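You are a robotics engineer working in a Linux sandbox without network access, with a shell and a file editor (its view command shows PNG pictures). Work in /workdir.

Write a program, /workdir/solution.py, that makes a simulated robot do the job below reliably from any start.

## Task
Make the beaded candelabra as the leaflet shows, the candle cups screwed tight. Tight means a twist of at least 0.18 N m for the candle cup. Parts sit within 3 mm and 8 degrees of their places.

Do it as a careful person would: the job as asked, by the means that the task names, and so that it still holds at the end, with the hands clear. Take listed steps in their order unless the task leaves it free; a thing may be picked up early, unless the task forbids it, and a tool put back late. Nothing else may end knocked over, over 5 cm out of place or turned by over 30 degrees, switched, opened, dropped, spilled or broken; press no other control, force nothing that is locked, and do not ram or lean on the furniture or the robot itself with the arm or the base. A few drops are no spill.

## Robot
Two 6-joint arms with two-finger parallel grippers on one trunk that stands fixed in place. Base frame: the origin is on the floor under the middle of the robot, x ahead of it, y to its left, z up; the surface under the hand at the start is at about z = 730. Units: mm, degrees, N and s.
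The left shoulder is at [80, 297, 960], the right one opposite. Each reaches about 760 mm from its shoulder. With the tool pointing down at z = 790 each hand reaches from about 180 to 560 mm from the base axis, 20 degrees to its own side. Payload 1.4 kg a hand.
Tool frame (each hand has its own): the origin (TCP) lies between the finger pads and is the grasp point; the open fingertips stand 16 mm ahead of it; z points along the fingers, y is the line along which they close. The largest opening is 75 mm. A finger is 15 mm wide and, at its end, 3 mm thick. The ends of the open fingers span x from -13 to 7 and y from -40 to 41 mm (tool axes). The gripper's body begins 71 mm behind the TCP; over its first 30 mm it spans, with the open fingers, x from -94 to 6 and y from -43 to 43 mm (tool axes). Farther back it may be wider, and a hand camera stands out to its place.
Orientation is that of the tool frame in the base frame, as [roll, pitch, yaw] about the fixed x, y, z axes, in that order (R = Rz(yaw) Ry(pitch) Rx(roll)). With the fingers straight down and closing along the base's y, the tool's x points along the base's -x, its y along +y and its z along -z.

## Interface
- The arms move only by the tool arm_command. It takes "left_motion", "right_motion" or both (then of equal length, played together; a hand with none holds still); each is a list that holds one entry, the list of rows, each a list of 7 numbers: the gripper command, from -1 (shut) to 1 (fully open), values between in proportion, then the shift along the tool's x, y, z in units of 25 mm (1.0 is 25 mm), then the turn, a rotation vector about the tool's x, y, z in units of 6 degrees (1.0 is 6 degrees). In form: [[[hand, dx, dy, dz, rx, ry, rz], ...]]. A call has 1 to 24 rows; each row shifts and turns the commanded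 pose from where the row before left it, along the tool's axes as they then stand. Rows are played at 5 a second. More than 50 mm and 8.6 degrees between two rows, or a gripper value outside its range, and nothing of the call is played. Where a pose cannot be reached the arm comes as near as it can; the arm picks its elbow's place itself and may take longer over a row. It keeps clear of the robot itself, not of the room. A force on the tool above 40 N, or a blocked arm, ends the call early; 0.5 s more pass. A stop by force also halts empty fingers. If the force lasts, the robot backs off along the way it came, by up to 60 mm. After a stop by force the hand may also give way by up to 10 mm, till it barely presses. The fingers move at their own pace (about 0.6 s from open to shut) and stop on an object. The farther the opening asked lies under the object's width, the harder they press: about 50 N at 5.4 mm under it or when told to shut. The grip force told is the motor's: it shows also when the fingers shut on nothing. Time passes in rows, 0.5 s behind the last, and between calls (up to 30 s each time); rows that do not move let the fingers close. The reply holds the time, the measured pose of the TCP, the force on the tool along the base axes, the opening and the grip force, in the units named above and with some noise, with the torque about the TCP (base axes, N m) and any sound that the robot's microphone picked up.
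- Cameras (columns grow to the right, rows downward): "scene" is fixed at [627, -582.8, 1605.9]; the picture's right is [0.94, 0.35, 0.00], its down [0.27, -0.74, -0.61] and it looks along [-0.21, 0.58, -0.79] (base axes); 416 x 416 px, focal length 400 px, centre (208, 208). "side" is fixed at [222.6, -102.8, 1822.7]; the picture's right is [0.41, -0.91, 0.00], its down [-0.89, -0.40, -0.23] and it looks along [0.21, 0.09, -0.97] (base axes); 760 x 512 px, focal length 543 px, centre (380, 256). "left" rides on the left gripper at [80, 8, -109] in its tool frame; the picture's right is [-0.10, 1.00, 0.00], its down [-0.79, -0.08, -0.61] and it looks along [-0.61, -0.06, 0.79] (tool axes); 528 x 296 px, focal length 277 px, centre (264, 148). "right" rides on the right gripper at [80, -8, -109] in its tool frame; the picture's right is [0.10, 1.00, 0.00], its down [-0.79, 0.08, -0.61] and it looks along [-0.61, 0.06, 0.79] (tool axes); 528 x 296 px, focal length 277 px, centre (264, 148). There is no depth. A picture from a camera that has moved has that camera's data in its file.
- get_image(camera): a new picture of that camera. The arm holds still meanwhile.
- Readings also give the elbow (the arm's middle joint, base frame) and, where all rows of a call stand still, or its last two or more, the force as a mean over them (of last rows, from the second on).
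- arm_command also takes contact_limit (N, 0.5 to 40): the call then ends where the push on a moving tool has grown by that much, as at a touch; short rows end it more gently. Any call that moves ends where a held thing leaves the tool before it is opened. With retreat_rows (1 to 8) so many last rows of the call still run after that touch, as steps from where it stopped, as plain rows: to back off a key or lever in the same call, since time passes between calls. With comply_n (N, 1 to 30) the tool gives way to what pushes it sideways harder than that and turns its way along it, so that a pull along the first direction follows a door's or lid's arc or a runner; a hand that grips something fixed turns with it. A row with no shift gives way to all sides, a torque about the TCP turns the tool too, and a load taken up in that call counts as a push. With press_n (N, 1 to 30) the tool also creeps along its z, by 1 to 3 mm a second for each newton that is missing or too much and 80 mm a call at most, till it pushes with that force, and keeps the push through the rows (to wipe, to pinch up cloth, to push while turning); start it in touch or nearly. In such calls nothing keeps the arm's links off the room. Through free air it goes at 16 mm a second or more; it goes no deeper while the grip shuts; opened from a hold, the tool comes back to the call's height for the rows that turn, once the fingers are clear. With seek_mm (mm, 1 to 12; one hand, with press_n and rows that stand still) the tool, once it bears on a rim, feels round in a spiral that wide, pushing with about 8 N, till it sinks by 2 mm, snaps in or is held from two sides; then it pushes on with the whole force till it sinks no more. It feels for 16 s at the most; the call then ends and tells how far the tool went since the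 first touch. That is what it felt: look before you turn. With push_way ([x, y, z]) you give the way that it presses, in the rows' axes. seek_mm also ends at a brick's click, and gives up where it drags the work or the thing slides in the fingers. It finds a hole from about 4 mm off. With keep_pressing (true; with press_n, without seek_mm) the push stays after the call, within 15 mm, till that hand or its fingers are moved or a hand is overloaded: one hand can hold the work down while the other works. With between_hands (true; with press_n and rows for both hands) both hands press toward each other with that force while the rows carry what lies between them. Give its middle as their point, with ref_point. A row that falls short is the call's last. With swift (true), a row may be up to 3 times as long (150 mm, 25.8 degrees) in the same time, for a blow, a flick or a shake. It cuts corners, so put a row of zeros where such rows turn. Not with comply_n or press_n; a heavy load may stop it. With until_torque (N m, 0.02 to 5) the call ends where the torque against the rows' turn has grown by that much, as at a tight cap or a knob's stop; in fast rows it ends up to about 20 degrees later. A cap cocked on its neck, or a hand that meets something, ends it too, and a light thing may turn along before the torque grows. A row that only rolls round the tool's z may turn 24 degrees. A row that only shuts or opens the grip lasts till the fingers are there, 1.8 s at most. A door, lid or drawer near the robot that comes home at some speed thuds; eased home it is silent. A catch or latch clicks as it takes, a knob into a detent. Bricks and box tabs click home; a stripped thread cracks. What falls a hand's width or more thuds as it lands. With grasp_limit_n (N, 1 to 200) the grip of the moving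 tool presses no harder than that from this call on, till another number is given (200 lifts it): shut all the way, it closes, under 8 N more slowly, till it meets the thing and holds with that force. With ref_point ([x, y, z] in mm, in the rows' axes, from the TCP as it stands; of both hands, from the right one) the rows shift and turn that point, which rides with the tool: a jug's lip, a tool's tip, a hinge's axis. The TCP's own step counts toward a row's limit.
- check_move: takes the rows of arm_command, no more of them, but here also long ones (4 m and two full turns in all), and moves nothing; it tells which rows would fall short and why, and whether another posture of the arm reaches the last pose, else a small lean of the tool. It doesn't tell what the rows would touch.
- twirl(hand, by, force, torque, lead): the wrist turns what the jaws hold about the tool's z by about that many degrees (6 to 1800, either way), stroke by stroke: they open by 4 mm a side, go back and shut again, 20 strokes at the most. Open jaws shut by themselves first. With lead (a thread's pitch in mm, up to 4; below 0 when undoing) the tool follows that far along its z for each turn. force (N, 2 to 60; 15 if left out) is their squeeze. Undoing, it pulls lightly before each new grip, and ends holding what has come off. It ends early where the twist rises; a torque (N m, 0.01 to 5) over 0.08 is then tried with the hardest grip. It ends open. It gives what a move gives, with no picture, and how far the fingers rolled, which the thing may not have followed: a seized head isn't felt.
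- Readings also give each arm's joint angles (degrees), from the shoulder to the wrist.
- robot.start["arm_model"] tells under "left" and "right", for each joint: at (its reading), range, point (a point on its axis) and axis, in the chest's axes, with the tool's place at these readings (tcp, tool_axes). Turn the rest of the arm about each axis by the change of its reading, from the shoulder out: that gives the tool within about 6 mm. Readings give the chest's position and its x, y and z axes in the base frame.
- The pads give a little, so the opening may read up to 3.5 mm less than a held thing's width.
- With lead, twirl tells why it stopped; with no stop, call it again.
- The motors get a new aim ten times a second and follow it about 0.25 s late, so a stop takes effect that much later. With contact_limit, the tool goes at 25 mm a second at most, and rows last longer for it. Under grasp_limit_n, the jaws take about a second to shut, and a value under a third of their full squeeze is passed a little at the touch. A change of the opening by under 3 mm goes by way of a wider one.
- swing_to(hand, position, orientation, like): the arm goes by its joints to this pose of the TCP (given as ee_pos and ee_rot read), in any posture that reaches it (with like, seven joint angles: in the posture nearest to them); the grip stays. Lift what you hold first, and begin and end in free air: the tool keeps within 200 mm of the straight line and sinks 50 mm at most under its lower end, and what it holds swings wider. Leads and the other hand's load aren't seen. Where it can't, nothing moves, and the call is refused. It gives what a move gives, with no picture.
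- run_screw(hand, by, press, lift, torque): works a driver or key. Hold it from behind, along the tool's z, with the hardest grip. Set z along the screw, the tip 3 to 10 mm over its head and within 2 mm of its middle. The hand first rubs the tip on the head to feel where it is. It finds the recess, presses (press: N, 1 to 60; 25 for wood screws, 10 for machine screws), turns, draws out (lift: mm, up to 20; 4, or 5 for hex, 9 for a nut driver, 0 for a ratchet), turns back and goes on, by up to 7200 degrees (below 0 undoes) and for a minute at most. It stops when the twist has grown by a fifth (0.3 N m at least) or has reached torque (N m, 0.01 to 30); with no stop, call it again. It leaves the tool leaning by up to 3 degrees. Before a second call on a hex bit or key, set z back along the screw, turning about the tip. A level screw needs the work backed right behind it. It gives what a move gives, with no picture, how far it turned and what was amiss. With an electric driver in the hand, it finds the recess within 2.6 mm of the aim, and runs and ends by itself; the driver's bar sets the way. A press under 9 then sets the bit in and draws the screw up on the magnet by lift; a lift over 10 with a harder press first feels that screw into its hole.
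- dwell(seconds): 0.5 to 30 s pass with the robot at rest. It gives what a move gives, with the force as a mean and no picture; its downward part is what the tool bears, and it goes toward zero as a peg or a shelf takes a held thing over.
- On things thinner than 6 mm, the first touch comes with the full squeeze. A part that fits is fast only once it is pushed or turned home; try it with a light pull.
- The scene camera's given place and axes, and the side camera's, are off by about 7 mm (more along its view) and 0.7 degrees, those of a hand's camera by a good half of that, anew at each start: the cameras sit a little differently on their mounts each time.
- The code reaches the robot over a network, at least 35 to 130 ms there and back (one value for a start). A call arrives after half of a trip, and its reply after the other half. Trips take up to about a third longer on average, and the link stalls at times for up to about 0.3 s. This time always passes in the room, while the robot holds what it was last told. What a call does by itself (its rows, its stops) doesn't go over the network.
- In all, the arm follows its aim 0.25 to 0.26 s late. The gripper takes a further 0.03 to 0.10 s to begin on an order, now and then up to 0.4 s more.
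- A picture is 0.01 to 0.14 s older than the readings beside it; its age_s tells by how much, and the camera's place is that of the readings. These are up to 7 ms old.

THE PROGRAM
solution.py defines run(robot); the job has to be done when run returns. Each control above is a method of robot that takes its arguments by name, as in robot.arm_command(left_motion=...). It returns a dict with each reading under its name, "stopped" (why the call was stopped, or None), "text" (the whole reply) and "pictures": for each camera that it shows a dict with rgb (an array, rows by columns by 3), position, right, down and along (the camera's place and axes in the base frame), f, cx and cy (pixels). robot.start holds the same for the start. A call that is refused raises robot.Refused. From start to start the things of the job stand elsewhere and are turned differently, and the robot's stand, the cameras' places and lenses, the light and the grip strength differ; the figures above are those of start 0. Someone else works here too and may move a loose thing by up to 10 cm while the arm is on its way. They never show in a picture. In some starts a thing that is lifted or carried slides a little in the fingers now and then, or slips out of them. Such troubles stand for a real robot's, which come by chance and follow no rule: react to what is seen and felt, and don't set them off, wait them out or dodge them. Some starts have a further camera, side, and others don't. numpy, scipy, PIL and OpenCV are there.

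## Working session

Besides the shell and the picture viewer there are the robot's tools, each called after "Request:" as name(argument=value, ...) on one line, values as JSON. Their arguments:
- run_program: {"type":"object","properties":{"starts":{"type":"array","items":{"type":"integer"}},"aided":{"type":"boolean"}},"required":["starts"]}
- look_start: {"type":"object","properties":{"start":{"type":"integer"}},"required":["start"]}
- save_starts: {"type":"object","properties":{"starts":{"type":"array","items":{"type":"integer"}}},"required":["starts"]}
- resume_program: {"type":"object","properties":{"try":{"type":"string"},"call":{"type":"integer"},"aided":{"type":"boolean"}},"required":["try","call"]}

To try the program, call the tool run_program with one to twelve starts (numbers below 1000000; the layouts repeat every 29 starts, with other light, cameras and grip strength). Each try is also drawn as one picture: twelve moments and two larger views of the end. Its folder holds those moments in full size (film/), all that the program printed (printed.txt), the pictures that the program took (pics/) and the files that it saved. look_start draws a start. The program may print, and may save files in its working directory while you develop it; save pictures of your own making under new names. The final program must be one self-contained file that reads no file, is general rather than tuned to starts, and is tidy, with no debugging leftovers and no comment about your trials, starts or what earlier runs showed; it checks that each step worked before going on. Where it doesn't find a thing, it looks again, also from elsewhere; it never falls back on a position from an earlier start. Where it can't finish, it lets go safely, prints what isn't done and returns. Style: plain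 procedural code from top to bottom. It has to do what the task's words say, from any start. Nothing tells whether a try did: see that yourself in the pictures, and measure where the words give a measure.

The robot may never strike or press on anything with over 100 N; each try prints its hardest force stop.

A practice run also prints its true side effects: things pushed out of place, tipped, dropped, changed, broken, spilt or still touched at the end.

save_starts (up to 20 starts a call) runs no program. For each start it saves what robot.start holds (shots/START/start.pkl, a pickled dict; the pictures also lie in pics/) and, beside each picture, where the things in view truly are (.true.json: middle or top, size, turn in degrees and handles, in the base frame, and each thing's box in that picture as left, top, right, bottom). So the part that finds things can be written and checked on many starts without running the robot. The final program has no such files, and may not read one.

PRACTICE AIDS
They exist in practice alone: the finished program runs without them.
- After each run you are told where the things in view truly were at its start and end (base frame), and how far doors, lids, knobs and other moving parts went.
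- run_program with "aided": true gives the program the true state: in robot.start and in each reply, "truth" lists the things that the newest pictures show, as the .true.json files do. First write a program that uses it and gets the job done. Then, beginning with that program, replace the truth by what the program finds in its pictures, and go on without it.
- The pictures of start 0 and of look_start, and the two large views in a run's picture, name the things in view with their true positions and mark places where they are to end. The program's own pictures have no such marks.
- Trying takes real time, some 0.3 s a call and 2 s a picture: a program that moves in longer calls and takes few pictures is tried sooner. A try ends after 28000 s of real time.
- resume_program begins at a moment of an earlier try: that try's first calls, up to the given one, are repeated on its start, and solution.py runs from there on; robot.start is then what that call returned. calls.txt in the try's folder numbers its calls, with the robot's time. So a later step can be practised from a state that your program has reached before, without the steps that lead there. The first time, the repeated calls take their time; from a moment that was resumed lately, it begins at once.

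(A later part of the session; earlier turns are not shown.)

```bash
cd /workdir/dev; wc -l arm.py mov.py vis.py cal.py plan.py sv.py job.py; cat job.py
```

```text
  151 arm.py
  122 mov.py
  321 vis.py
  317 cal.py
  326 plan.py
  186 sv.py
  425 job.py
 1848 total


# ---------------------------------------------------------------- taking and putting down

def holding(arm, kind):
    return arm.grip == -1 and width(arm) > 1.6 * min(SHAPES[kind].radius, SHAPES[kind].half)


def gripped_well(arm, part):
    """Whether the jaws' opening fits a part that they hold across its middle."""
    spare = width(arm) - 2 * SHAPES[part.kind].radius
    return holding(arm, part.kind) and spare < 3 and (spare > -4 or lean_of(part.kind, part.axis) > 10)


def close_in(arm, part, p, R):
    """Bring the open jaws to their pose round a part, corrected by a last look. Tells whether they got there."""
    if line(arm, p + 4 * UP, R, pace=5, contact_limit=min(15 + 5 * part.failures, 30)):
        return False
    again = sighting(take_view(arm), part.kind, part.centre, part.axis, reach=6)
    if again and again.score > 0.5:
        centre = fuse(part.sightings + [again], part.centre, [4, 4, 2])
        p, part.centre = p + centre - part.centre, centre
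    for _ in range(3):
        steer(arm, np.zeros(3), p)
        if np.hypot(*(pose_now(arm)[0] - p)[:2]) < 1.5:
            break
    return np.linalg.norm(pose_now(arm)[0] - p) < 6


def take(job, way):
    """Take a part as planned. Gives it as held, or None after noting what is different."""
    arm, part = way.arm, way.part
    engage(job, arm)
    job.failed_poses.append(way.pose)
    arm.grip = jaw_gap(part.kind) / 37.5 - 1
    if travel(job, arm, joints_for(arm, *hover_pose(*way.pose))):
        part.failures += 1
        withdraw(arm, 30, 15)
        return None
    seen = look_closely(job, arm, part)
    job.parts = [other for other in job.parts if other is not part] + [seen] * bool(seen)
    if seen is None:
        search(job, part.centre)
        return None
    pose = grasp_pose(seen, way.heading, way.tilt, way.lift)
    if np.linalg.norm(seen.centre - part.centre) > 7 or abs(seen.axis @ part.axis) < 0.95 or pose is None:
        return None
    # For a flat part, and after a miss, the fingertips go down to the floor and a little farther.
    deeper = (2 if part.kind in FLAT else min(seen.failures, 2)) * (ahead_of(pose[1]) - 1.5 * UP)
    seen.failures += 1
    if close_in(arm, seen, pose[0] + deeper, pose[1]):
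        # Shut lightly first, lest a part that is caught at its edge shoot away.
        shut_jaws(arm, 8)
        if gripped_well(arm, seen):
            shut_jaws(arm)
        if gripped_well(arm, seen):
            p, R = pose_now(arm)
            job.parts.pop()
            job.failed_poses.pop()
            withdraw(arm, 40, 15)
            return SimpleNamespace(kind=part.kind, centre=(seen.centre - p) @ R * [1, 0, 1], axis=seen.axis @ R,
                                   tilt=way.tilt)
    let_go(arm, part.kind, 40, 15)
    return None


def let_go(arm, kind, up, back):
    open_jaws(arm, jaw_gap(kind))
    withdraw(arm, up, back)


def put_down(job, arm, held):
    """Set the held part down where both arms reach it, upright if that can be done; look for it if it is gone."""
    lost_near = np.append(pose_now(arm)[0][:2], TRAY_TOP)
    for _ in range(3):
        if not holding(arm, held.kind):
            break
        see_held(take_view(arm), held)
        pose = plan_put(job, arm, held)
        if pose is None:
            continue
        if travel(job, arm, joints_for(arm, *hover_pose(*pose)), load=24):
            lost_near = np.append(pose_now(arm)[0][:2], TRAY_TOP)
            withdraw(arm, 30, 15)
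            continue
        middle = pose[0] + pose[1] @ held.centre
        lost_near, before = middle, held.axis
        see_held(take_view(arm), held)
        if before @ held.axis < 0.99:
            continue
        line(arm, middle + 8 * UP - pose[1] @ held.centre, pose[1], pace=8)
        sink(arm, 12, 8, pace=2)
        if holding(arm, held.kind):
            p, R = pose_now(arm)
            axis = UP if lean_of(held.kind, R @ held.axis) < 35 else R @ held.axis
            middle = np.append((p + R @ held.centre)[:2], ground(job, middle)[0] + rest_height(held.kind, axis))
            job.parts.append(SimpleNamespace(kind=held.kind, centre=middle, axis=axis, failures=0))
            return let_go(arm, held.kind, 40, 15)
    if holding(arm, held.kind):
        sink(arm, pose_now(arm)[0][2] - TABLE, 10)
    let_go(arm, held.kind, 40, 15)
    search(job, lost_near)


def rake(job, parts):
    """Draw one of these parts nearer under the shut fingertips, and find it again. False if there is no way to."""
    way = plan_rake(job, parts)
    if way is None:
        return False
    arm, part = way.arm, way.part
    engage(job, arm)
    shut_jaws(arm)
    halt = travel(job, arm, joints_for(arm, *rake_poses(arm, part, *way.style)[0]))
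    poses = rake_poses(arm, part if halt else look_closely(job, arm, part) or part, *way.style)
    job.failed_poses.append(poses[2])
    if not halt and not line(arm, *poses[1], pace=5, contact_limit=15):
        steer(arm, np.zeros(3), poses[1][0])
        for p, R in poses[2:-1]:
            if line(arm, p + np.clip(trailing(arm), -6, 6) * [1, 1, 0], pace=4, contact_limit=25):
                break
    line(arm, np.append(pose_now(arm)[0][:2], poses[-1][0][2]), pace=10)
    resync(arm)
    job.parts = [other for other in job.parts if other is not part]
    search(job, part.centre)
    return True


# ---------------------------------------------------------------- threading

# A hole feels for a rod's tip along this path (ahead, aside and up from the tip), round one probe after another.
WIGGLE = [(4 * np.sin(k * np.pi / 3) - 1, 1.5 * np.sin(k * np.pi / 4.5), -1 - 0.4 * k) for k in range(13)]
PROBES = [(0, 0), (-1, 0), (-3.5, 0), (2.5, 0), (-1, 1.8), (-5, 0), (-1, -1.8), (4.5, 0)]


def feel_for_tip(arm, kind, foot, tip, probe):
    """Wiggle a part's foot on a rod's tip and push it down. Tells whether the rod went into it."""
    for height in (7, 3):
        steer(arm, foot, tip + probe + height * UP)
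    p, R = pose_aimed(arm)
    origin, axes = p - 3 * UP, about(2, heading_of(R))
    follow(arm, [(origin + axes @ step, R) for step in WIGGLE], contact_limit=20)
    off = pose_now(arm)[0] + pose_now(arm)[1] @ foot - tip - probe
    line(arm, origin + (off @ axes[:, 0] - 1) * axes[:, 0] - 13 * UP, pace=3, contact_limit=10)
    off = pose_now(arm)[0] + pose_now(arm)[1] @ foot - tip
    deep_enough = 3.5 < -off[2] < 9.5 if kind == "cup" else -off[2] > 7
    return holding(arm, kind) and deep_enough and np.hypot(*off[:2]) < 6.5


def thread(job, arm, held, rod, heading):
    """Bring the held part's hole over a rod and onto it. Tells whether it is on; if not, it is lifted off."""
    form, R = SHAPES[held.kind], attitude(heading, held.tilt)
    over = rod_point(job.base, rod, ROD_TIP[rod] + form.half + 12) - R @ held.centre
    entry = joints_for(arm, over + 12 * UP - 25 * ahead_of(R), R)
    if entry is None:
        entry = joints_for(arm, over + 2 * UP, R)
    if entry is None:
        return False
    if travel(job, arm, entry, load=24) or line(arm, over, R, pace=10) or np.linalg.norm(trailing(arm)) > 10:
        if holding(arm, held.kind):
            withdraw(arm, 30, 15)
            regain_base(job, arm)
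        return False
    for probe in PROBES:
        if not holding(arm, held.kind):
            return False
        view = take_view(arm)
        if see_held(view, held) < 0.3 or lean_of(held.kind, view.tool[1] @ held.axis) > 8:
            return False
        covers = held_hulls(view, held)
        tip, sure = see_rod(job, view, rod, covers)
        if sure < 0.45 or np.linalg.norm(tip - rod_point(job.base, rod, ROD_TIP[rod])) > 5:
            see_base(job, [view], covers)
            tip, sure = see_rod(job, view, rod, covers)
        if sure < 0.3:
            regain_base(job, arm)
            return False
        foot = held.centre - form.half * held.axis * np.sign((R @ held.axis)[2])
        if feel_for_tip(arm, held.kind, foot, tip, about(2, heading) @ [*probe, 0]):
            return True
        line(arm, np.append(pose_now(arm)[0][:2], over[2]), pace=6)
        resync(arm)
        steer(arm, foot, tip + 12 * UP)
    return False


def lower(job, arm, held, rod):
    """Take a threaded part down its rod as far as the hand has room, and let it go."""
    p, R = pose_now(arm)
    depths = np.linspace(0, max((p + R @ held.centre)[2] - seat_height(job, held.kind, rod) - 1, 0), 30)
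    gaps = clearance([(p - depth * UP, R) for depth in depths], hand_spheres(jaw_gap(held.kind)),
                     obstacles(job, but=rod))
    depth = depths[max(np.cumprod(gaps > min(4, gaps[0] - 1)).sum() - 1, 0)]
    if depth > 1.5:
        sink(arm, depth, 12)
    let_go(arm, held.kind, 5, 35)


# ---------------------------------------------------------------- screwing

# Twists in N m: one that ends a stroke, and one that shows a cup to be tight with room for the reading's error.
FIRM, TIGHT = 0.2, 0.33
CUP_GAP = 40


def stroke_plan(job, arm, rod, tilt, heading):
    """The run of headings round one at which the hand can hold a cup on its rod, in falling order."""
    heights, offset = seat_height(job, "cup", rod) + np.array([-1, 6]), grip_offset("cup", UP, tilt)
    spheres, boxes, run = hand_spheres(CUP_GAP), obstacles(job, but=rod), []
    for way in (1, -1):
        for count in range(way < 0, 9):
            poses = [rod_pose(job, rod, height, heading + 8 * way * count, tilt, offset) for height in heights]
            if not reachable(arm, poses, STEADY_ELBOW) or clearance(poses, spheres, boxes).min() < 4:
                break
            run.append(heading + 8 * way * count)
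    return sorted(run, reverse=True)


def turn_cup(arm, place, heading, tilt, offset, pace=8, **options):
    """Carry the hand round a cup's axis to a heading, ending with the cup's middle at the height of place."""
    p, R = pose_aimed(arm)
    count = int(abs(heading - heading_of(R)) / pace + 0.9) or 1
    headings = np.linspace(heading_of(R), heading, count + 1)[1:]
    heights = np.linspace(p[2] + offset[2], place[2], count + 1)[1:]
    return follow(arm, [(np.append(place[:2], height) - about(2, other) @ offset, attitude(other, tilt))
                        for other, height in zip(headings, heights)], **options)


def start_thread(job, arm, held, rod):
    """Give a cup that has found its rod a first turn, and let it go."""
    p, R = pose_now(arm)
    place, heading = p + R @ held.centre, heading_of(R)
    offset = (place - p) @ about(2, heading)
    end = min(stroke_plan(job, arm, rod, held.tilt, heading), default=heading)
    turn_cup(arm, place - 3 * UP, end, held.tilt, offset, until_torque=FIRM)
    open_jaws(arm, CUP_GAP)
    turn_cup(arm, place, heading, held.tilt, offset)
    let_go(arm, "cup", 5, 35)


def see_cup(job, arm, rod, place):
    """Where the cup on a rod shows now, or None. The base is followed if it has moved with the cup."""
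    view = take_view(arm)
    for reach in (6, 20):
        seen = sighting(view, "cup", place, reach=reach)
        if seen and seen.score > 0.55:
            place = fuse([seen], place, [reach / 2, reach / 2, 1])
            if np.hypot(*(place - rod_point(job.base, rod, 0))[:2]) > 4:
                see_base(job, [view], hulls_of(view.camera, SHAPES["cup"].solids, place))
            return place
    return None


def reach_cup(job, arm, rod, heading, tilt):
    """Bring the open jaws round the cup on a rod. Gives its place, or None."""
    R, offset = attitude(heading, tilt), about(2, heading) @ grip_offset("cup", UP, tilt)
    place = rod_point(job.base, rod, seat_height(job, "cup", rod) + 3)
    arm.grip = CUP_GAP / 37.5 - 1
    entry = joints_for(arm, place - offset - 35 * ahead_of(R), R)
    if entry is None or travel(job, arm, entry):
        return None
    place = see_cup(job, arm, rod, place)
    return None if place is None or line(arm, place - offset, R, pace=5, contact_limit=15) else place


def tighten(arm, place, tilt, offset):
    """Turn a gripped cup on in small steps. Tells whether it came to resist with the full twist."""
    first = heading_of(pose_aimed(arm)[1])
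    for heading in first - np.arange(2, 22, 2):
        follow(arm, [(place - about(2, heading) @ offset, attitude(heading, tilt))] * 3)
        force, moment = (np.array(arm.reply[arm.name + name]) for name in ("_wrist_force", "_moment"))
        if (moment - np.cross(about(2, heading) @ offset / 1000, force))[2] > TIGHT:
            return True
    return False


def screw(job, rod):
    """Turn the cup on a rod, stroke by stroke, until it is tight. Tells whether it is."""
    def room(choice):
        arm, tilt = choice
        run = stroke_plan(job, arm, rod, tilt, bearing(arm, rod_point(job.base, rod, 0)))
        return len(run) + 3 * (arm is job.busy) - abs(tilt - 35) / 12

    arm, tilt = max(itertools.product(job.arms, TILTS[:-2]), key=room)
    engage(job, arm)
    offset, radial = grip_offset("cup", UP, tilt), bearing(arm, rod_point(job.base, rod, 0))
    place, turned, misses, firm, tight = None, 0, 0, False, False
    while not tight and misses < 6 and turned < 1900:
        run = stroke_plan(job, arm, rod, tilt, radial)
        if len(run) < 4:
            break
        if place is None:
            place = reach_cup(job, arm, rod, run[(len(run) // 2 + 2 * misses) % len(run)], tilt)
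        if place is not None:
            turn_cup(arm, place, run[(len(run) - 4) // 2 if firm else 0], tilt, offset)
            place = see_cup(job, arm, rod, place)
        if place is not None:
            steer(arm, attitude(0, tilt).T @ offset, place)
            shut_jaws(arm)
        if place is None or not holding(arm, "cup"):
            withdraw(arm, 25 * (arm.grip == -1), 35)
            regain_base(job, arm)
            place, misses = None, misses + 1
            continue
        heading = heading_of(pose_now(arm)[1])
        if firm:
            tight, firm, misses = tighten(arm, place - UP, tilt, offset), False, misses + 1
        else:
            pace = 8 if turned + run[0] - run[-1] < 1200 else 4
            firm = "torque" in (turn_cup(arm, place - 2 * UP, run[-1], tilt, offset, pace, until_torque=FIRM) or "")
        turned += max(heading - heading_of(pose_now(arm)[1]), 20)
        open_jaws(arm, CUP_GAP)
    if place is not None:
        turn_cup(arm, place, radial, tilt, offset)
        withdraw(arm, 10, 35)
    return tight


# ---------------------------------------------------------------- the job

def inspect(job, arm, kind, rod):
    """How far above its place a part shows on a rod, from here or else from elsewhere; None if it doesn't."""
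    radial = bearing(arm, rod_point(job.base, rod, 0))
    for swerve in (None, 0, 25, -25):
        if swerve is not None:
            R = attitude(radial + swerve, 35)
            pose = rod_point(job.base, rod, seat_height(job, kind, rod) + 25) - 65 * ahead_of(R), R
            if not reachable(arm, [pose]) or clearance([pose], hand_spheres(width(arm)), obstacles(job)) < 8:
                continue
            travel(job, arm, joints_for(arm, *pose))
        view = take_view(arm)
        if kind == "cup" or swerve is not None:
            see_base(job, [view], hulls_of(view.camera, SHAPES[kind].solids,
                                           rod_point(job.base, rod, seat_height(job, kind, rod))))
        height = height_seen(job, view, kind, rod)
        if height is not None:
            return height
    return None


def push_home(job, way, rod, height):
    """Take hold again of a part that hangs on its rod, and bring it down."""
    arm, kind = way.arm, way.part.kind
    offset = grip_offset(kind, UP, way.tilt)
    p, R = rod_pose(job, rod, seat_height(job, kind, rod) + height, way.onto.heading, way.tilt, offset)
    entry = joints_for(arm, p - 35 * ahead_of(R), R)
    if entry is not None and not (travel(job, arm, entry) or line(arm, p, R, pace=5, contact_limit=15)):
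        shut_jaws(arm)
        lower(job, arm, SimpleNamespace(kind=kind, centre=attitude(0, way.tilt).T @ offset), rod)
    else:
        withdraw(arm, 5, 35)


def needs_raking(way, attempt):
    """Whether there is no way to take a part, or only a doubtful one, which still gets every fourth attempt."""
    return way is None or attempt % 4 < 3 and (way.part.failures > 1 or stretch(way.arm, way.pose) > 8)


def fit_part(job, kind, rod):
    """Get one part of this kind to its place on a rod. Tells whether it is there."""
    searches, job.failed_poses = 0, []
    for attempt in range(20):
        way = plan_take(job, kind, rod)
        parts = [way.part] if way else [part for part in job.parts if part.kind == kind]
        if needs_raking(way, attempt) and rake(job, parts):
            continue
        if way is None:
            if searches == 2:
                return False
            searches, job.parts = searches + 1, [part for part in job.parts if part.kind != kind]
            search(job, rod_point(job.base, rod, TRAY_TOP))
            continue
        arm, held = way.arm, take(job, way)
        if held is None:
            continue
        if way.onto is None or not thread(job, arm, held, rod, way.onto.heading):
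            job.failed_poses += way.onto.poses[:1] if way.onto else []
            put_down(job, arm, held)
            continue
        (start_thread if kind == "cup" else lower)(job, arm, held, rod)
        height = inspect(job, arm, kind, rod)
        if height is None:
            search(job, rod_point(job.base, rod, TRAY_TOP))
            if kind not in missing(job):
                continue
        if kind == "cup":
            height = inspect(job, job.busy, kind, rod) if screw(job, rod) else np.inf
        elif height is not None and height > 6:
            push_home(job, way, rod, height)
            height = inspect(job, arm, kind, rod)
        if height is None:
            print(f"Not confirmed: no picture shows the {kind} on the {ROD_NAMES[rod]} rod.")
        job.stacks[rod].append(kind)
        return height is None or height < 6
    return False


def clear_the_way(job):
    """Bring out the parts that the hands couldn't get at later on."""
    for attempt in range(12):
        parts = [part for part in job.parts if hemmed_in(job, part)]
        way = plan_shift(job, parts)
        if needs_raking(way, attempt) and rake(job, [way.part] if way else parts):
            continue
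        if way is None:
            return
        held = take(job, way)
        if held:
            put_down(job, way.arm, held)


def run(robot):
    job = SimpleNamespace(arms=[make_arm(robot, name) for name in ("left", "right")], busy=None,
                          stacks={rod: [] for rod in ROD_TIP}, letdowns=[], failed_poses=[])
    if not any(calibrate(job, survey(job, shift)) for shift in (0, 1, -1)):
        print("Not done: the candelabra's base was not found, so nothing is assembled.")
        return
    clear_the_way(job)
    steps = list(STEPS)
    while steps and fit_part(job, *steps[0]):
        steps.pop(0)
    engage(job, None)
    if steps:
        print("Not done:", ", ".join(f"{kind} on the {ROD_NAMES[rod]} rod" for kind, rod in steps))
    else:
        print("Done: all parts are on their rods, and the three cups are tight.")
```

```bash
cd /workdir/dev; cat arm.py mov.py
```

```text
import itertools
from types import SimpleNamespace

import cv2
import numpy as np
from scipy.optimize import least_squares
from scipy.spatial.transform import Rotation

UP = np.array([0.0, 0.0, 1.0])
CROSS = np.array([np.cross(np.eye(3), axis) for axis in np.eye(3)])

# ---------------------------------------------------------------- arm model

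FLANGE = np.array([[0.0, 0, 1], [0, 1, 0], [-1, 0, 0]])
WRIST_TO_TCP = np.array([44.0, 0, 166.3])
# Spread and usual size of each error of an arm: joint zeros, place and lean of its foot,
# joint gains, sag, and the place and turn of its camera.
SPREAD = np.array([0.7, 0.7, 0.8, 4, 2.5, 3] + [1.5] * 3 + [0.25] * 2 + [0.2] * 6 + [0.4] * 3 + [4] * 3 + [0.4] * 3)
USUAL = np.array([0, -0.47, 0.35, 0, 0, 0] + [-0.3, 0, 0.5] + [0, -0.92] + [0.16, -0.13, -0.16, -0.09, -0.56, -0.08]
                 + [0.17, 0, 0.42] + [0] * 6)
LIMITS = np.array([(-100, 100), (-20, 110), (20, 156), (-80, 84), (-80, 80), (-114, 114)])
STRAIGHT_ELBOW = np.degrees(np.arctan2(60, 245))


def turn(vector):
    """Rotation matrix (or matrices) of a rotation vector in degrees."""
    return Rotation.from_rotvec(vector, degrees=True).as_matrix()


def about(axis, angle):
    """Rotation matrix (or matrices) about the x, y or z axis."""
    angle = np.radians(angle)[..., None, None]
    return np.eye(3) + np.sin(angle) * CROSS[axis] + (1 - np.cos(angle)) * (CROSS[axis] @ CROSS[axis])


def angle_of(R):
    return Rotation.from_matrix(R).as_rotvec(degrees=True)


def attitude(heading, tilt):
    """Tool axes with level jaws, the fingers leaning from straight down toward heading."""
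    return about(2, heading) @ about(1, -tilt) @ np.diag([-1.0, 1, -1])


def heading_of(R):
    return np.degrees(np.arctan2(-R[0, 1], R[1, 1]))


def ahead_of(R):
    """The level direction in which the tool faces."""
    return about(2, heading_of(R))[:, 0]


def forward(arm, q):
    """Nominal pose of the TCP for joint angles q (one set or many)."""
    q = np.moveaxis(q, -1, 0)
    R = about(2, q[0])
    p = arm.shoulder + R @ [20, 0, 0]
    for angle, link in ((q[1], [0, 0, 264]), (q[2] - 90, [245, 0, 60]), (q[3], [74, 0, 0])):
        R = R @ about(1, angle)
        p = p + R @ link
    R = R @ about(2, q[4]) @ about(0, q[5]) @ FLANGE
    return p + R @ WRIST_TO_TCP, R


def inverse(arm, p, R):
    """Nominal joint angles for a pose; a pose too far away gives the stretched arm."""
    w = p - arm.shoulder - R @ WRIST_TO_TCP
    swing = np.arctan2(w[1], w[0])
    M = about(2, -np.degrees(swing)) @ R
    yaw, pitch = np.arcsin(M[1, 2]), np.arctan2(-M[2, 2], M[0, 2])
    N = (about(1, np.degrees(pitch)) @ about(2, np.degrees(yaw))).T @ M
    u, v = np.hypot(w[0], w[1]) - 20 - 74 * np.cos(pitch), w[2] + 74 * np.sin(pitch)
    upper, fore = 264, np.hypot(245, 60)
    bend = np.arccos(np.clip((u * u + v * v - upper ** 2 - fore ** 2) / (2 * upper * fore), -1, 1))
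    lift = np.arctan2(u, v) - np.arctan2(fore * np.sin(bend), upper + fore * np.cos(bend))
    elbow = bend + np.radians(STRAIGHT_ELBOW)
    return np.degrees([swing, lift, elbow, pitch - lift - elbow + np.pi / 2, yaw, np.arctan2(N[1, 0], -N[2, 0])])


def true_joints(q, errors):
    level = np.radians(np.cumsum(q[..., 1:4], -1) - [0, 90, 90])
    hand = np.cos(level[..., 2])
    fore = np.cos(level[..., 1] - 0.24) + 0.3 * hand
    q = q + errors[:6] + errors[11:17] * (q - [0, 25, 85, 50, 0, 0]) / 50
    q[..., 1:4] += errors[17:20] * np.stack([np.sin(level[..., 0]) + 0.7 * fore - 1, fore - 1, hand - 0.3], -1)
    return q


def true_pose(arm, q, errors):
    """Where the tool truly is when its joints read q."""
    lean = turn([errors[9], errors[10], 0])
    p, R = forward(arm, true_joints(q, errors))
    middle = forward(arm, true_joints(arm.middle, errors))[0]
    return (p - middle) @ lean.T + forward(arm, arm.middle)[0] + errors[6:9], lean @ R


def camera_pose(arm, q, errors):
    p, R = true_pose(arm, q, errors)
    return p + R @ (arm.mount[0] + errors[20:23]), R @ arm.mount[1] @ turn(errors[23:26])


def within_limits(q, margin=0):
    return bool(np.all(np.abs(q - LIMITS.mean(1)) < np.ptp(LIMITS, axis=1) / 2 - margin))


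def joints_for(arm, p, R, margin=0):
    """Joint readings at which the tool truly has this pose, or None if it is out of reach."""
    q = inverse(arm, p, R)
    if not within_limits(q, -3):
        return None
    for _ in range(8):
        reached = true_pose(arm, q, arm.errors)
        if np.linalg.norm(reached[0] - p) < 0.1 and np.abs(reached[1] - R).max() < 0.001:
            return q if within_limits(q, margin) and within_limits(true_joints(q, arm.errors), margin) else None
        goal = forward(arm, q)
        q = inverse(arm, goal[0] + p - reached[0], R @ reached[1].T @ goal[1])
    return None


def reading(reply, name):
    return (np.array(reply[name + "_ee_pos"]),
            Rotation.from_euler("xyz", reply[name + "_ee_rot"], degrees=True).as_matrix())


def given_camera(picture):
    axes = np.array([picture["right"], picture["down"], picture["along"]]).T
    return np.array(picture["position"]), Rotation.from_matrix(axes).as_matrix()


def make_arm(robot, name):
    side = 1 if name == "left" else -1
    p, R = reading(robot.start, name)
    place, axes = given_camera(robot.start["pictures"][name])
    arm = SimpleNamespace(robot=robot, name=name, side=side, shoulder=np.array([60.0, 300 * side, 960]),
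                          mount=(R.T @ (place - p), R.T @ axes), errors=USUAL,
                          aim=(p, R), grip=1.0, reply=robot.start)
    arm.middle = inverse(arm, np.array([420.0, 280 * side, 850]), attitude(0, 0))
    return arm


def joints_now(arm):
    return inverse(arm, *reading(arm.reply, arm.name))


def pose_now(arm):
    return true_pose(arm, joints_now(arm), arm.errors)


def pose_aimed(arm):
    return true_pose(arm, inverse(arm, *arm.aim), arm.errors)


# ---------------------------------------------------------------- moving

def gap_between(first, last):
    """Shift and turn from one pose to another, in the first one's axes."""
    return first[1].T @ (last[0] - first[0]), angle_of(first[1].T @ last[1])


def steps_between(first, last, count):
    spin = gap_between(first, last)[1]
    return [(first[0] + (last[0] - first[0]) * s, first[1] @ turn(spin * s)) for s in np.arange(1, count + 1) / count]


def play(arm, poses, **options):
    """Send the hand through nominal poses, as a rule one a row. Tells why it stopped early, else None."""
    steps = [arm.aim]
    for pose in poses:
        shift, spin = np.linalg.norm(gap_between(steps[-1], pose), axis=1)
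        steps += steps_between(steps[-1], pose, int(max(shift / 48, spin / 8.4)) + 1)
    for first in range(0, len(steps) - 1, 24):
        path = steps[first:first + 25]
        rows = [[float(value) for value in (arm.grip, *shift / 25, *spin / 6)]
                for shift, spin in map(gap_between, path, path[1:])]
        try:
            arm.reply = arm.robot.arm_command(**{arm.name + "_motion": [rows]}, **options)
        except arm.robot.Refused as refusal:
            return f"refused: {refusal}"
        stop = arm.reply["stopped"] or ("out of reach" if "out of reach" in arm.reply["text"] else None)
        arm.aim = path[-1]
        if stop:
            p, R = reading(arm.reply, arm.name)
            arm.aim = p, (nearest_on(path, p, R)[1] if "on the row's line" in stop else R)
            return stop
    return None


def nearest_on(path, p, R):
    """The pose along a path of poses that lies nearest to the given one."""
    steps = path[:1] + [step for first, last in zip(path, path[1:]) for step in steps_between(first, last, 20)]
    return min(steps, key=lambda step: np.sum((step[0] - p) ** 2) + 1e4 * np.sum((step[1] - R) ** 2))


def resync(arm):
    """Correct the reckoned aim, which stops leave uncertain: in free air it lies close to the reading."""
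    p, R = reading(arm.reply, arm.name)
    shift, spin = gap_between((p, R), arm.aim)
    arm.aim = p + R @ np.clip(shift, -1.5, 1.5), R @ turn(np.clip(spin, -0.7, 0.7))


def paced(arm, first, last):
    """Nominal poses, one a row, on the way from one set of joint readings to another.
    A nearly straight elbow goes slowly, since the hand would swing out of its path."""
    shares = np.linspace(0, 1, 41)
    way = first + shares[:, None] * (last - first)
    p, R = forward(arm, way)
    rows = np.max([np.linalg.norm(np.diff(p, axis=0), axis=1) / 40,
                   np.linalg.norm(angle_of(np.swapaxes(R[:-1], 1, 2) @ R[1:]), axis=1) / 8.3,
                   np.abs(np.diff(480 / np.maximum(way[:, 2] - STRAIGHT_ELBOW, 5)))], axis=0)
    rows = np.append(0, np.cumsum(rows + 1e-6))
    shares = np.interp(np.linspace(0, rows[-1], int(rows[-1]) + 2)[1:], rows, shares)
    return list(zip(*forward(arm, first + shares[:, None] * (last - first))))


def swing(arm, q):
    """Move by the joints, through free air, to the readings q."""
    halt = play(arm, paced(arm, inverse(arm, *arm.aim), q))
    resync(arm)
    return halt


def follow(arm, poses, **options):
    """Move the tool through true poses, as far as they can be reached."""
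    path = [joints_for(arm, p, R, margin=-1) for p, R in poses]
    stops = [inverse(arm, *arm.aim)] + [q for q in path if q is not None]
    halt = play(arm, [pose for a, b in zip(stops, stops[1:]) for pose in paced(arm, a, b)], **options)
    return halt or ("out of reach" if path[-1] is None else None)


def line(arm, p, R=None, pace=20, **options):
    """Move the TCP in a straight line to a true pose."""
    start = pose_aimed(arm)
    goal = p, start[1] if R is None else R
    shift, spin = np.linalg.norm(gap_between(start, goal), axis=1)
    return follow(arm, steps_between(start, goal, int(max(shift / pace, spin / 7)) + 1), **options)


def trailing(arm):
    return pose_aimed(arm)[0] - pose_now(arm)[0]


def steer(arm, point, goal):
    """Move so that a point of the tool frame comes to a goal, allowing for how the arm now trails its aim."""
    return line(arm, goal - pose_now(arm)[1] @ point + np.clip(trailing(arm), -6, 6))


def sink(arm, depth, force, pace=5):
    """Go straight down, at the most until something pushes back with this force."""
    return line(arm, pose_aimed(arm)[0] - depth * UP, pace=pace, contact_limit=force)


def withdraw(arm, up, back):
    """Draw the hand up and back into free air, or further back where it can't rise."""
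    p, R = pose_aimed(arm)
    goals = [p + up * UP - (back + more) * ahead_of(R) for more in (0, 15, 30)] + [p - (back + 20) * ahead_of(R)]
    line(arm, next((goal for goal in goals if joints_for(arm, goal, R) is not None), goals[0]), pace=15)
    resync(arm)


def shut_jaws(arm, force=200):
    arm.grip = -1.0
    play(arm, [arm.aim], grasp_limit_n=force)


def open_jaws(arm, opening):
    arm.grip = opening / 37.5 - 1
    play(arm, [arm.aim] * 2)
    resync(arm)


def width(arm):
    return arm.reply[arm.name + "_width"]
```

```bash
cd /workdir/dev; cat plan.py
```

```text
# ---------------------------------------------------------------- keeping clear

def hand_spheres(opening, load=0):
    """The gripper, its camera, the wrist and a load of this radius as spheres in the tool frame."""
    spheres = [(87, 7, -119, 14), (87, -7, -119, 14), (1.5, 0, 10, load)] + [(x, 0, -122, 10) for x in (15, 38, 60)]
    spheres += [(x, y, z, 16) for x in (-79, -55, -32, -8) for y in (-28, 0, 28) for z in (-80, -95)]
    spheres += [(-44, 0, z, 42) for z in (-125, -160, -200, -240)]
    for z in (13, 8, 2, -5, -13, -22, -32, -44, -57):
        r = max(np.interp(z, [-56, -10, 15], [12, 3.5, 1]), 2)
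        front = np.interp(z, [-38, -34, 15], [-60, -42, -5])
        for x in np.linspace(front + r, 6 - r, int((6 - front) / (2.2 * r)) + 1):
            spheres += [(x, side * (opening / 2 + r), z, r) for side in (1, -1)]
    spheres = np.array(spheres, float)
    return spheres[spheres[:, 3] > 0]


def stack_top(job, rod):
    return COLLAR_TOP + sum(2 * SHAPES[kind].half for kind in job.stacks[rod])


def obstacles(job, but=None):
    """All that stands on the table but one part or one rod's stack, as upright rounded boxes:
    x, y, yaw, half length, half width, rounding and top."""
    def box(frame, x, y, *size):
        return *on_base(frame, [x, y, 0])[:2], frame[2], *size

    front, right, left = job.leaflet
    boxes = [box(job.tray, 0, 0, *TRAY, 0, TRAY_TOP), box(job.base, 0, 0, *BASE, 0, BASE_TOP)]
    for side in (1, -1):
        boxes.append(box(job.tray, side * (TRAY[0] - 2), 0, 2, TRAY[1], 0, RIM_TOP))
        boxes.append(box(job.tray, 0, side * (TRAY[1] - 2), TRAY[0], 2, 0, RIM_TOP))
    for back, top in ((0, 750), (12, 800), (25, 860), (40, 920), (55, 1040)):
        boxes.append(box(job.tray, front + back + 100, (left + right) / 2, 100, (left - right) / 2, 0, top))
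    for rod, stack in job.stacks.items():
        boxes.append(box(job.base, 0, rod * ROD_SPACING, 0, 0, ROD_RADIUS, ROD_TIP[rod]))
        if rod != but and stack:
            radius = max(SHAPES[kind].radius for kind in stack)
            boxes.append(box(job.base, 0, rod * ROD_SPACING, 0, 0, radius, stack_top(job, rod)))
    for part in job.parts:
        if part is not but:
            form = SHAPES[part.kind]
            radius = form.radius if abs(part.axis[2]) > 0.9 else np.hypot(form.radius, form.half)
            boxes.append((*part.centre[:2], 0, 0, 0, radius, part.centre[2] + rest_height(part.kind, -part.axis)))
    return np.array(boxes, float)


def clearance(poses, spheres, boxes):
    """For each pose of the tool, the least gap between its spheres and the boxes or the bounds of the work space."""
    p, R = (np.array(column) for column in zip(*poses))
    x, y, z = np.moveaxis(p[:, None] + spheres[:, :3] @ np.swapaxes(R, 1, 2), -1, 0)
    gaps = np.where(z < 930, np.minimum(x - 140, 570 - np.abs(y)), 100)
    for bx, by, yaw, length, breadth, rounding, top in boxes:
        c, s = np.cos(np.radians(yaw)), np.sin(np.radians(yaw))
        beside = np.hypot(np.maximum(np.abs(c * (x - bx) + s * (y - by)) - length, 0),
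                          np.maximum(np.abs(c * (y - by) - s * (x - bx)) - breadth, 0))
        gaps = np.minimum(gaps, np.hypot(np.maximum(beside - rounding, 0), np.maximum(z - top, 0)))
    return (gaps - spheres[:, 3]).min(-1)


def bearing(arm, place):
    return np.degrees(np.arctan2(place[1] - arm.shoulder[1], place[0] - arm.shoulder[0]))


def raised(arm, q):
    """Joint readings for the same attitude above everything, drawn back as far as the reach demands."""
    p, R = true_pose(arm, q, arm.errors)
    inward = about(2, bearing(arm, p))[:, 0]
    ways = (joints_for(arm, np.append(p[:2], max(p[2], height)) - back * inward, R)
            for height in (965, 900, 850) for back in range(0, 160, 25))
    return next((way for way in ways if way is not None), q)


def travel(job, arm, q, load=0):
    """Swing to joint readings by the first route that keeps clear, else by the clearest."""
    start, spheres, boxes = inverse(arm, *arm.aim), hand_spheres(width(arm), load), obstacles(job)
    first, last = raised(arm, start), raised(arm, q)
    routes = []
    for stops in ([q], [(start + first) / 2, q], [(q + last) / 2, q], [first, q], [last, q], [first, last, q]):
        path = np.concatenate([np.linspace(a, b, 25) for a, b in zip([start] + stops, stops)])
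        p, R = true_pose(arm, path, arm.errors)
        gaps = np.minimum(clearance(zip(p, R), spheres, boxes), p[:, 2] - TABLE - 15)
        gone = np.append(0, np.cumsum(np.linalg.norm(np.diff(p, axis=0), axis=1)))
        wanted = np.minimum(30, np.minimum(gaps[0] - 4 + 0.15 * gone, gaps[-1] - 4 + 0.15 * (gone[-1] - gone)))
        routes.append((min((gaps - wanted).min(), 0), stops))
        if routes[-1][0] == 0:
            break
    for stop in max(routes, key=lambda route: route[0])[1]:
        halt = swing(arm, stop)
        if halt:
            return halt
    return None


# ---------------------------------------------------------------- choosing how to take and bring a part

# The leaflet's steps, as parts and their rods.
STEPS = [("blue", 1), ("blue", -1), ("green", 0), ("white", 1), ("white", -1), ("white", 0),
         ("orange", 1), ("orange", -1), ("red", 0), ("orange", 0), ("red", 0), ("blue", 0),
         ("dish", 1), ("dish", -1), ("dish", 0), ("cup", 1), ("cup", -1), ("cup", 0)]
ROD_NAMES = {1: "left", 0: "middle", -1: "right"}
CUP_SEAT = 7.5
STEADY_ELBOW = 40
# Places that both hands reach well.
SPOTS = np.array([[x, y, 0.0] for x in range(310, 480, 20) for y in range(-200, 201, 25)])
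TILTS = (20, 26, 32, 38, 43, 47, 50, 53, 56)
BACK_TILTS = (-40, -33)
HEADING_STEPS = (0, 12, -12, 24, -24, 36, -36, 50, -50, 65, -65, 80, -80)


def jaw_gap(kind):
    return 2 * SHAPES[kind].radius + 15


def grip_offset(kind, axis, tilt, lift=0):
    """Where a part's middle lies from the TCP, in the axes of a tool of heading 0 that keeps its fingertips and
    camera off the floor, and lift mm more; None if the pads can't reach down to it so."""
    c, s = np.cos(np.radians(tilt)), np.sin(np.radians(tilt))
    hold = SHAPES[kind].hold * axis
    tips = 15.5 * c + 6.5 * abs(s)
    height = max(tips + 1.5, 87 * s - 119 * c + 16) + lift - rest_height(kind, axis) - hold[2]
    if height - tips > 2:
        return None
    depth = np.clip((height - 1.5 * s) / c, 7, 12.5)
    lower_edge = np.clip(max(height - 1.5 * s - depth * c, 0) / s, -3, 3)
    offset = attitude(0, tilt) @ [1.5 + lower_edge, 0, depth]
    offset[2] = min(offset[2], -height)
    return offset - hold


def grasp_pose(part, heading, tilt, lift):
    offset = grip_offset(part.kind, part.axis @ about(2, heading), tilt, lift)
    return None if offset is None else (part.centre - about(2, heading) @ offset, attitude(heading, tilt))


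def hover_pose(p, R):
    return p + 40 * UP - 15 * ahead_of(R), R


def tried_in_vain(job, pose):
    return sum(np.linalg.norm(pose[0] - p) < 20 and np.abs(pose[1] - R).max() < 0.15 for p, R in job.failed_poses)


def effort(job, pose, tilt, swerve, gap):
    """A cost for a way of holding the tool: steep or flat, turned aside, close to other things, or tried in vain."""
    nearness = max(12 - gap, 0) ** 2 / 25 + 30 * (gap < 0.5)
    return abs(tilt - 35) / 12 + (swerve / 40) ** 2 + nearness + 2 * tried_in_vain(job, pose)


def reachable(arm, poses, elbow=0):
    """Whether the arm can take all these poses, with its elbow bent at least so far."""
    return all(q is not None and q[2] > elbow for q in (joints_for(arm, p, R, margin=1) for p, R in poses))


def stretch(arm, pose):
    """Degrees by which the elbow is too straight at a pose to hold the hand steady."""
    q = joints_for(arm, *pose) if inverse(arm, *pose)[2] < 70 else arm.middle
    return STEADY_ELBOW if q is None else max(STEADY_ELBOW - q[2], 0)


def grasps(job, arm, part, tilt, headings, lifts):
    """Ways of this arm to take a part at a tilt, the cheapest first."""
    boxes = obstacles(job, but=part)
    boxes = boxes[boxes[:, -1] > ground(job, part.centre)[0] + 1]
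    radial = bearing(arm, part.centre)
    ways = [SimpleNamespace(arm=arm, part=part, heading=heading, tilt=tilt, lift=lift,
                            pose=grasp_pose(part, heading, tilt, lift))
            for heading in headings for lift in lifts]
    ways = [way for way in ways if way.pose and within_limits(inverse(arm, *way.pose), -3)]
    if not ways:
        return
    spheres = hand_spheres(jaw_gap(part.kind))
    gaps = np.minimum(clearance([way.pose for way in ways], spheres, boxes),
                      clearance([hover_pose(*way.pose) for way in ways], spheres, boxes))
    for way, gap in zip(ways, gaps):
        strain = max(tilt - 47, 0) ** 2 / 15 + stretch(arm, way.pose) / 3
        way.cost = effort(job, way.pose, tilt, (way.heading - radial + 180) % 360 - 180, gap) + strain + way.lift / 2
    for way in sorted(ways, key=lambda way: way.cost):
        if way.cost < 30 and reachable(arm, [way.pose, hover_pose(*way.pose)]):
            yield way


def seat_height(job, kind, rod):
    """Height of a part's middle once it is in its place."""
    return ROD_TIP[rod] + CUP_SEAT if kind == "cup" else stack_top(job, rod) + SHAPES[kind].half


def rod_pose(job, rod, height, heading, tilt, offset):
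    return rod_point(job.base, rod, height) - about(2, heading) @ offset, attitude(heading, tilt)


def threading(job, arm, kind, rod, tilt):
    """The cheapest way of this arm to bring a part held at this tilt down a rod, or None."""
    offset, radial = grip_offset(kind, UP, tilt), bearing(arm, rod_point(job.base, rod, 0))
    if offset is None:
        return None
    top = ROD_TIP[rod] + SHAPES[kind].half
    heights = (top + 14, top, max(top - 25, seat_height(job, kind, rod)))
    spheres, boxes, ways = hand_spheres(jaw_gap(kind)), obstacles(job, but=rod), []
    for swerve in HEADING_STEPS[:9]:
        poses = [rod_pose(job, rod, height, radial + swerve, tilt, offset) for height in heights]
        if kind == "cup":
            poses.append(rod_pose(job, rod, heights[-1], radial + swerve - 40, tilt, offset))
        if within_limits(inverse(arm, *poses[0]), -3):
            cost = effort(job, poses[0], tilt, swerve, clearance(poses, spheres, boxes).min() + 2)
            ways.append(SimpleNamespace(heading=radial + swerve, poses=poses, cost=cost))
    ways = sorted((way for way in ways if way.cost < 30), key=lambda way: way.cost)
    return next((way for way in ways if reachable(arm, way.poses, STEADY_ELBOW)), None)


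def awkwardness(kind, axis):
    """A cost for letting a part go with this axis: it comes to stand, lies, stands on its head, or tumbles."""
    lean = lean_of(kind, axis)
    if lean < (10 if kind == "cup" else 20):
        return lean / 8
    if abs(lean - 90) < 10:
        return 15 + abs(lean - 90) / 8
    return 30 if lean > 170 else 60


def plan_direct(job, kind, rod):
    """The cheapest way to take a standing part of this kind straight to the rod, or None."""
    plans = []
    for arm, tilt in itertools.product(job.arms, TILTS):
        onto = threading(job, arm, kind, rod, tilt)
        for part in job.parts if onto else []:
            if part.kind == kind and lean_of(kind, part.axis) < 10:
                headings = bearing(arm, part.centre) + np.array(HEADING_STEPS)
                way = next(grasps(job, arm, part, tilt, headings, (0, 5) if SHAPES[kind].hold > 2 else (0,)), None)
                if way:
                    way.onto, way.cost = onto, way.cost + 2 * part.failures
                    plans.append((way.cost + onto.cost + 0.5 * (arm is not job.busy) - rod * part.centre[1] / 100, way))
    return min(plans, key=lambda plan: plan[0], default=(0, None))[1]


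def plan_shift(job, parts):
    """The cheapest way to take one of these parts in order to stand it up or bring it nearer, or None."""
    plans = []
    for part, arm in itertools.product(parts, job.arms):
        lying = abs(part.axis[2]) < 0.85
        headings = bearing(arm, part.centre) + np.arange(-84, 85, 6)
        if lying:
            headings = np.degrees(np.arctan2(part.axis[1], part.axis[0])) + np.array([0, 90, 180, 270])
        for tilt in TILTS + BACK_TILTS:
            for way in itertools.islice(grasps(job, arm, part, tilt, headings, (0, 2, 5, 8, 11, 13.5)), 4 if lying else 1):
                held = part.axis @ way.pose[1]
                way.cost += 2 * part.failures + min(awkwardness(part.kind, attitude(0, other) @ held)
                                                    for other in TILTS[:-2] + BACK_TILTS)
                way.onto = None
                plans.append(way)
    return min(plans, key=lambda way: way.cost, default=None)


def plan_take(job, kind, rod):
    """How to take the next part for a rod: straight there, unless it is much safer to bring it nearer first."""
    direct = plan_direct(job, kind, rod)
    if direct is None:
        return plan_shift(job, [part for part in job.parts if part.kind == kind])
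    remote = np.linalg.norm(SPOTS - direct.part.centre * [1, 1, 0], axis=1).min() > 40
    shift = plan_shift(job, [direct.part]) if remote and direct.cost > 4 else None
    return shift if shift and shift.cost + 4 < direct.cost else direct


def rake_poses(arm, part, tilt, roll, beyond):
    """Poses in which shut fingertips hover over a part, press on its top beyond its middle, and have drawn it in."""
    heading = bearing(arm, part.centre)
    R, outward = attitude(heading, tilt) @ about(2, roll), about(2, heading)[:, 0]
    toe = [0.5, 0, 15.5] - np.clip(3 * R[2], -1, 1) * [5.5, 2.5, 0]
    top = rest_height(part.kind, -part.axis)
    press = min(2 * top - 4, 12)
    p = part.centre + (top - press) * UP + beyond * outward - R @ toe
    path = ((press + 24, 12), (press + 6, 0), (0, 0), (0, 20), (0, 45), (40, 50))
    return [(p + up * UP - back * outward, R) for up, back in path]


def plan_rake(job, parts):
    """The best way to draw in one of these parts that lies far from both arms, or None."""
    ways = []
    for part, arm in itertools.product(parts, job.arms):
        distance = np.hypot(*(part.centre - arm.shoulder)[:2])
        if min(np.hypot(*(part.centre - other.shoulder)[:2]) for other in job.arms) < 630 or distance > 780:
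            continue
        spheres, boxes = hand_spheres(0), np.vstack([obstacles(job, but=part), [0, 0, 0, 2000, 2000, 0, TABLE]])
        beyonds = (-6, -13) if part.kind == "dish" else (16, 12, 8, 4, 0, -4)
        for style in itertools.product(range(46, 75, 4), (0, 40, -40, 65, -65, 90, -90), beyonds):
            poses = rake_poses(arm, part, *style)
            gap = clearance(poses, spheres, boxes).min() if reachable(arm, poses, 22) else 0
            if gap > 1:
                strain = stretch(arm, poses[2]) / 5 + tried_in_vain(job, poses[2])
                cost = strain + style[0] / 20 + abs(style[1]) / 90 - style[2] / 3 + distance / 50 - min(gap, 6) / 3
                ways.append(SimpleNamespace(arm=arm, part=part, style=style, cost=cost))
    return min(ways, key=lambda way: way.cost, default=None)


def hemmed_in(job, part):
    """Whether the growing stacks would bar the way to a part before its turn comes."""
    last = max(index for index, (kind, _) in enumerate(STEPS) if kind == part.kind)
    stacks = {rod: [kind for kind, other in STEPS[:last] if other == rod] for rod in ROD_TIP}
    later = SimpleNamespace(**{**vars(job), "stacks": stacks, "parts": [part]})
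    ways = (way for arm in job.arms for tilt in TILTS
            for way in grasps(later, arm, part, tilt, bearing(arm, part.centre) + np.array(HEADING_STEPS), (0, 5)))
    return not any(way.cost < 7 for way in ways)


def plan_put(job, arm, held):
    """The best pose in which to set the held part down within both arms' reach, or None."""
    spots = [spot for spot in SPOTS if ground(job, spot)[1] > 38
             and all(np.hypot(*(spot - part.centre)[:2]) > 60 for part in job.parts)]
    ways = []
    for tilt in sorted({*TILTS[:-2], *BACK_TILTS, min(held.tilt, 53)}):
        cost = awkwardness(held.kind, attitude(0, tilt) @ held.axis)
        for spot, swerve in itertools.product(spots, range(-90, 91, 30)):
            R = attitude(bearing(arm, spot) + swerve, tilt)
            foot = -R @ held.axis
            askew = 1 - (foot[0] if held.kind == "cup" or held.kind == "dish" else abs(foot[0]))
            ways.append((cost + 4 * askew * (abs(foot[2]) < 0.5) + (swerve / 60) ** 2 + abs(spot[1]) / 80
                         + abs(spot[0] - 390) / 150, spot, R))
    spheres, boxes = hand_spheres(jaw_gap(held.kind)), obstacles(job)
    for _, spot, R in sorted(ways, key=lambda way: way[0]):
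        floor = ground(job, spot)[0]
        pose = (spot + (floor + rest_height(held.kind, R @ held.axis)) * UP - R @ held.centre, R)
        poses = [pose, hover_pose(*pose)]
        if reachable(arm, poses) and clearance(poses, spheres, boxes[boxes[:, -1] > floor + 1]).min() > 6:
            return pose
    return None
```

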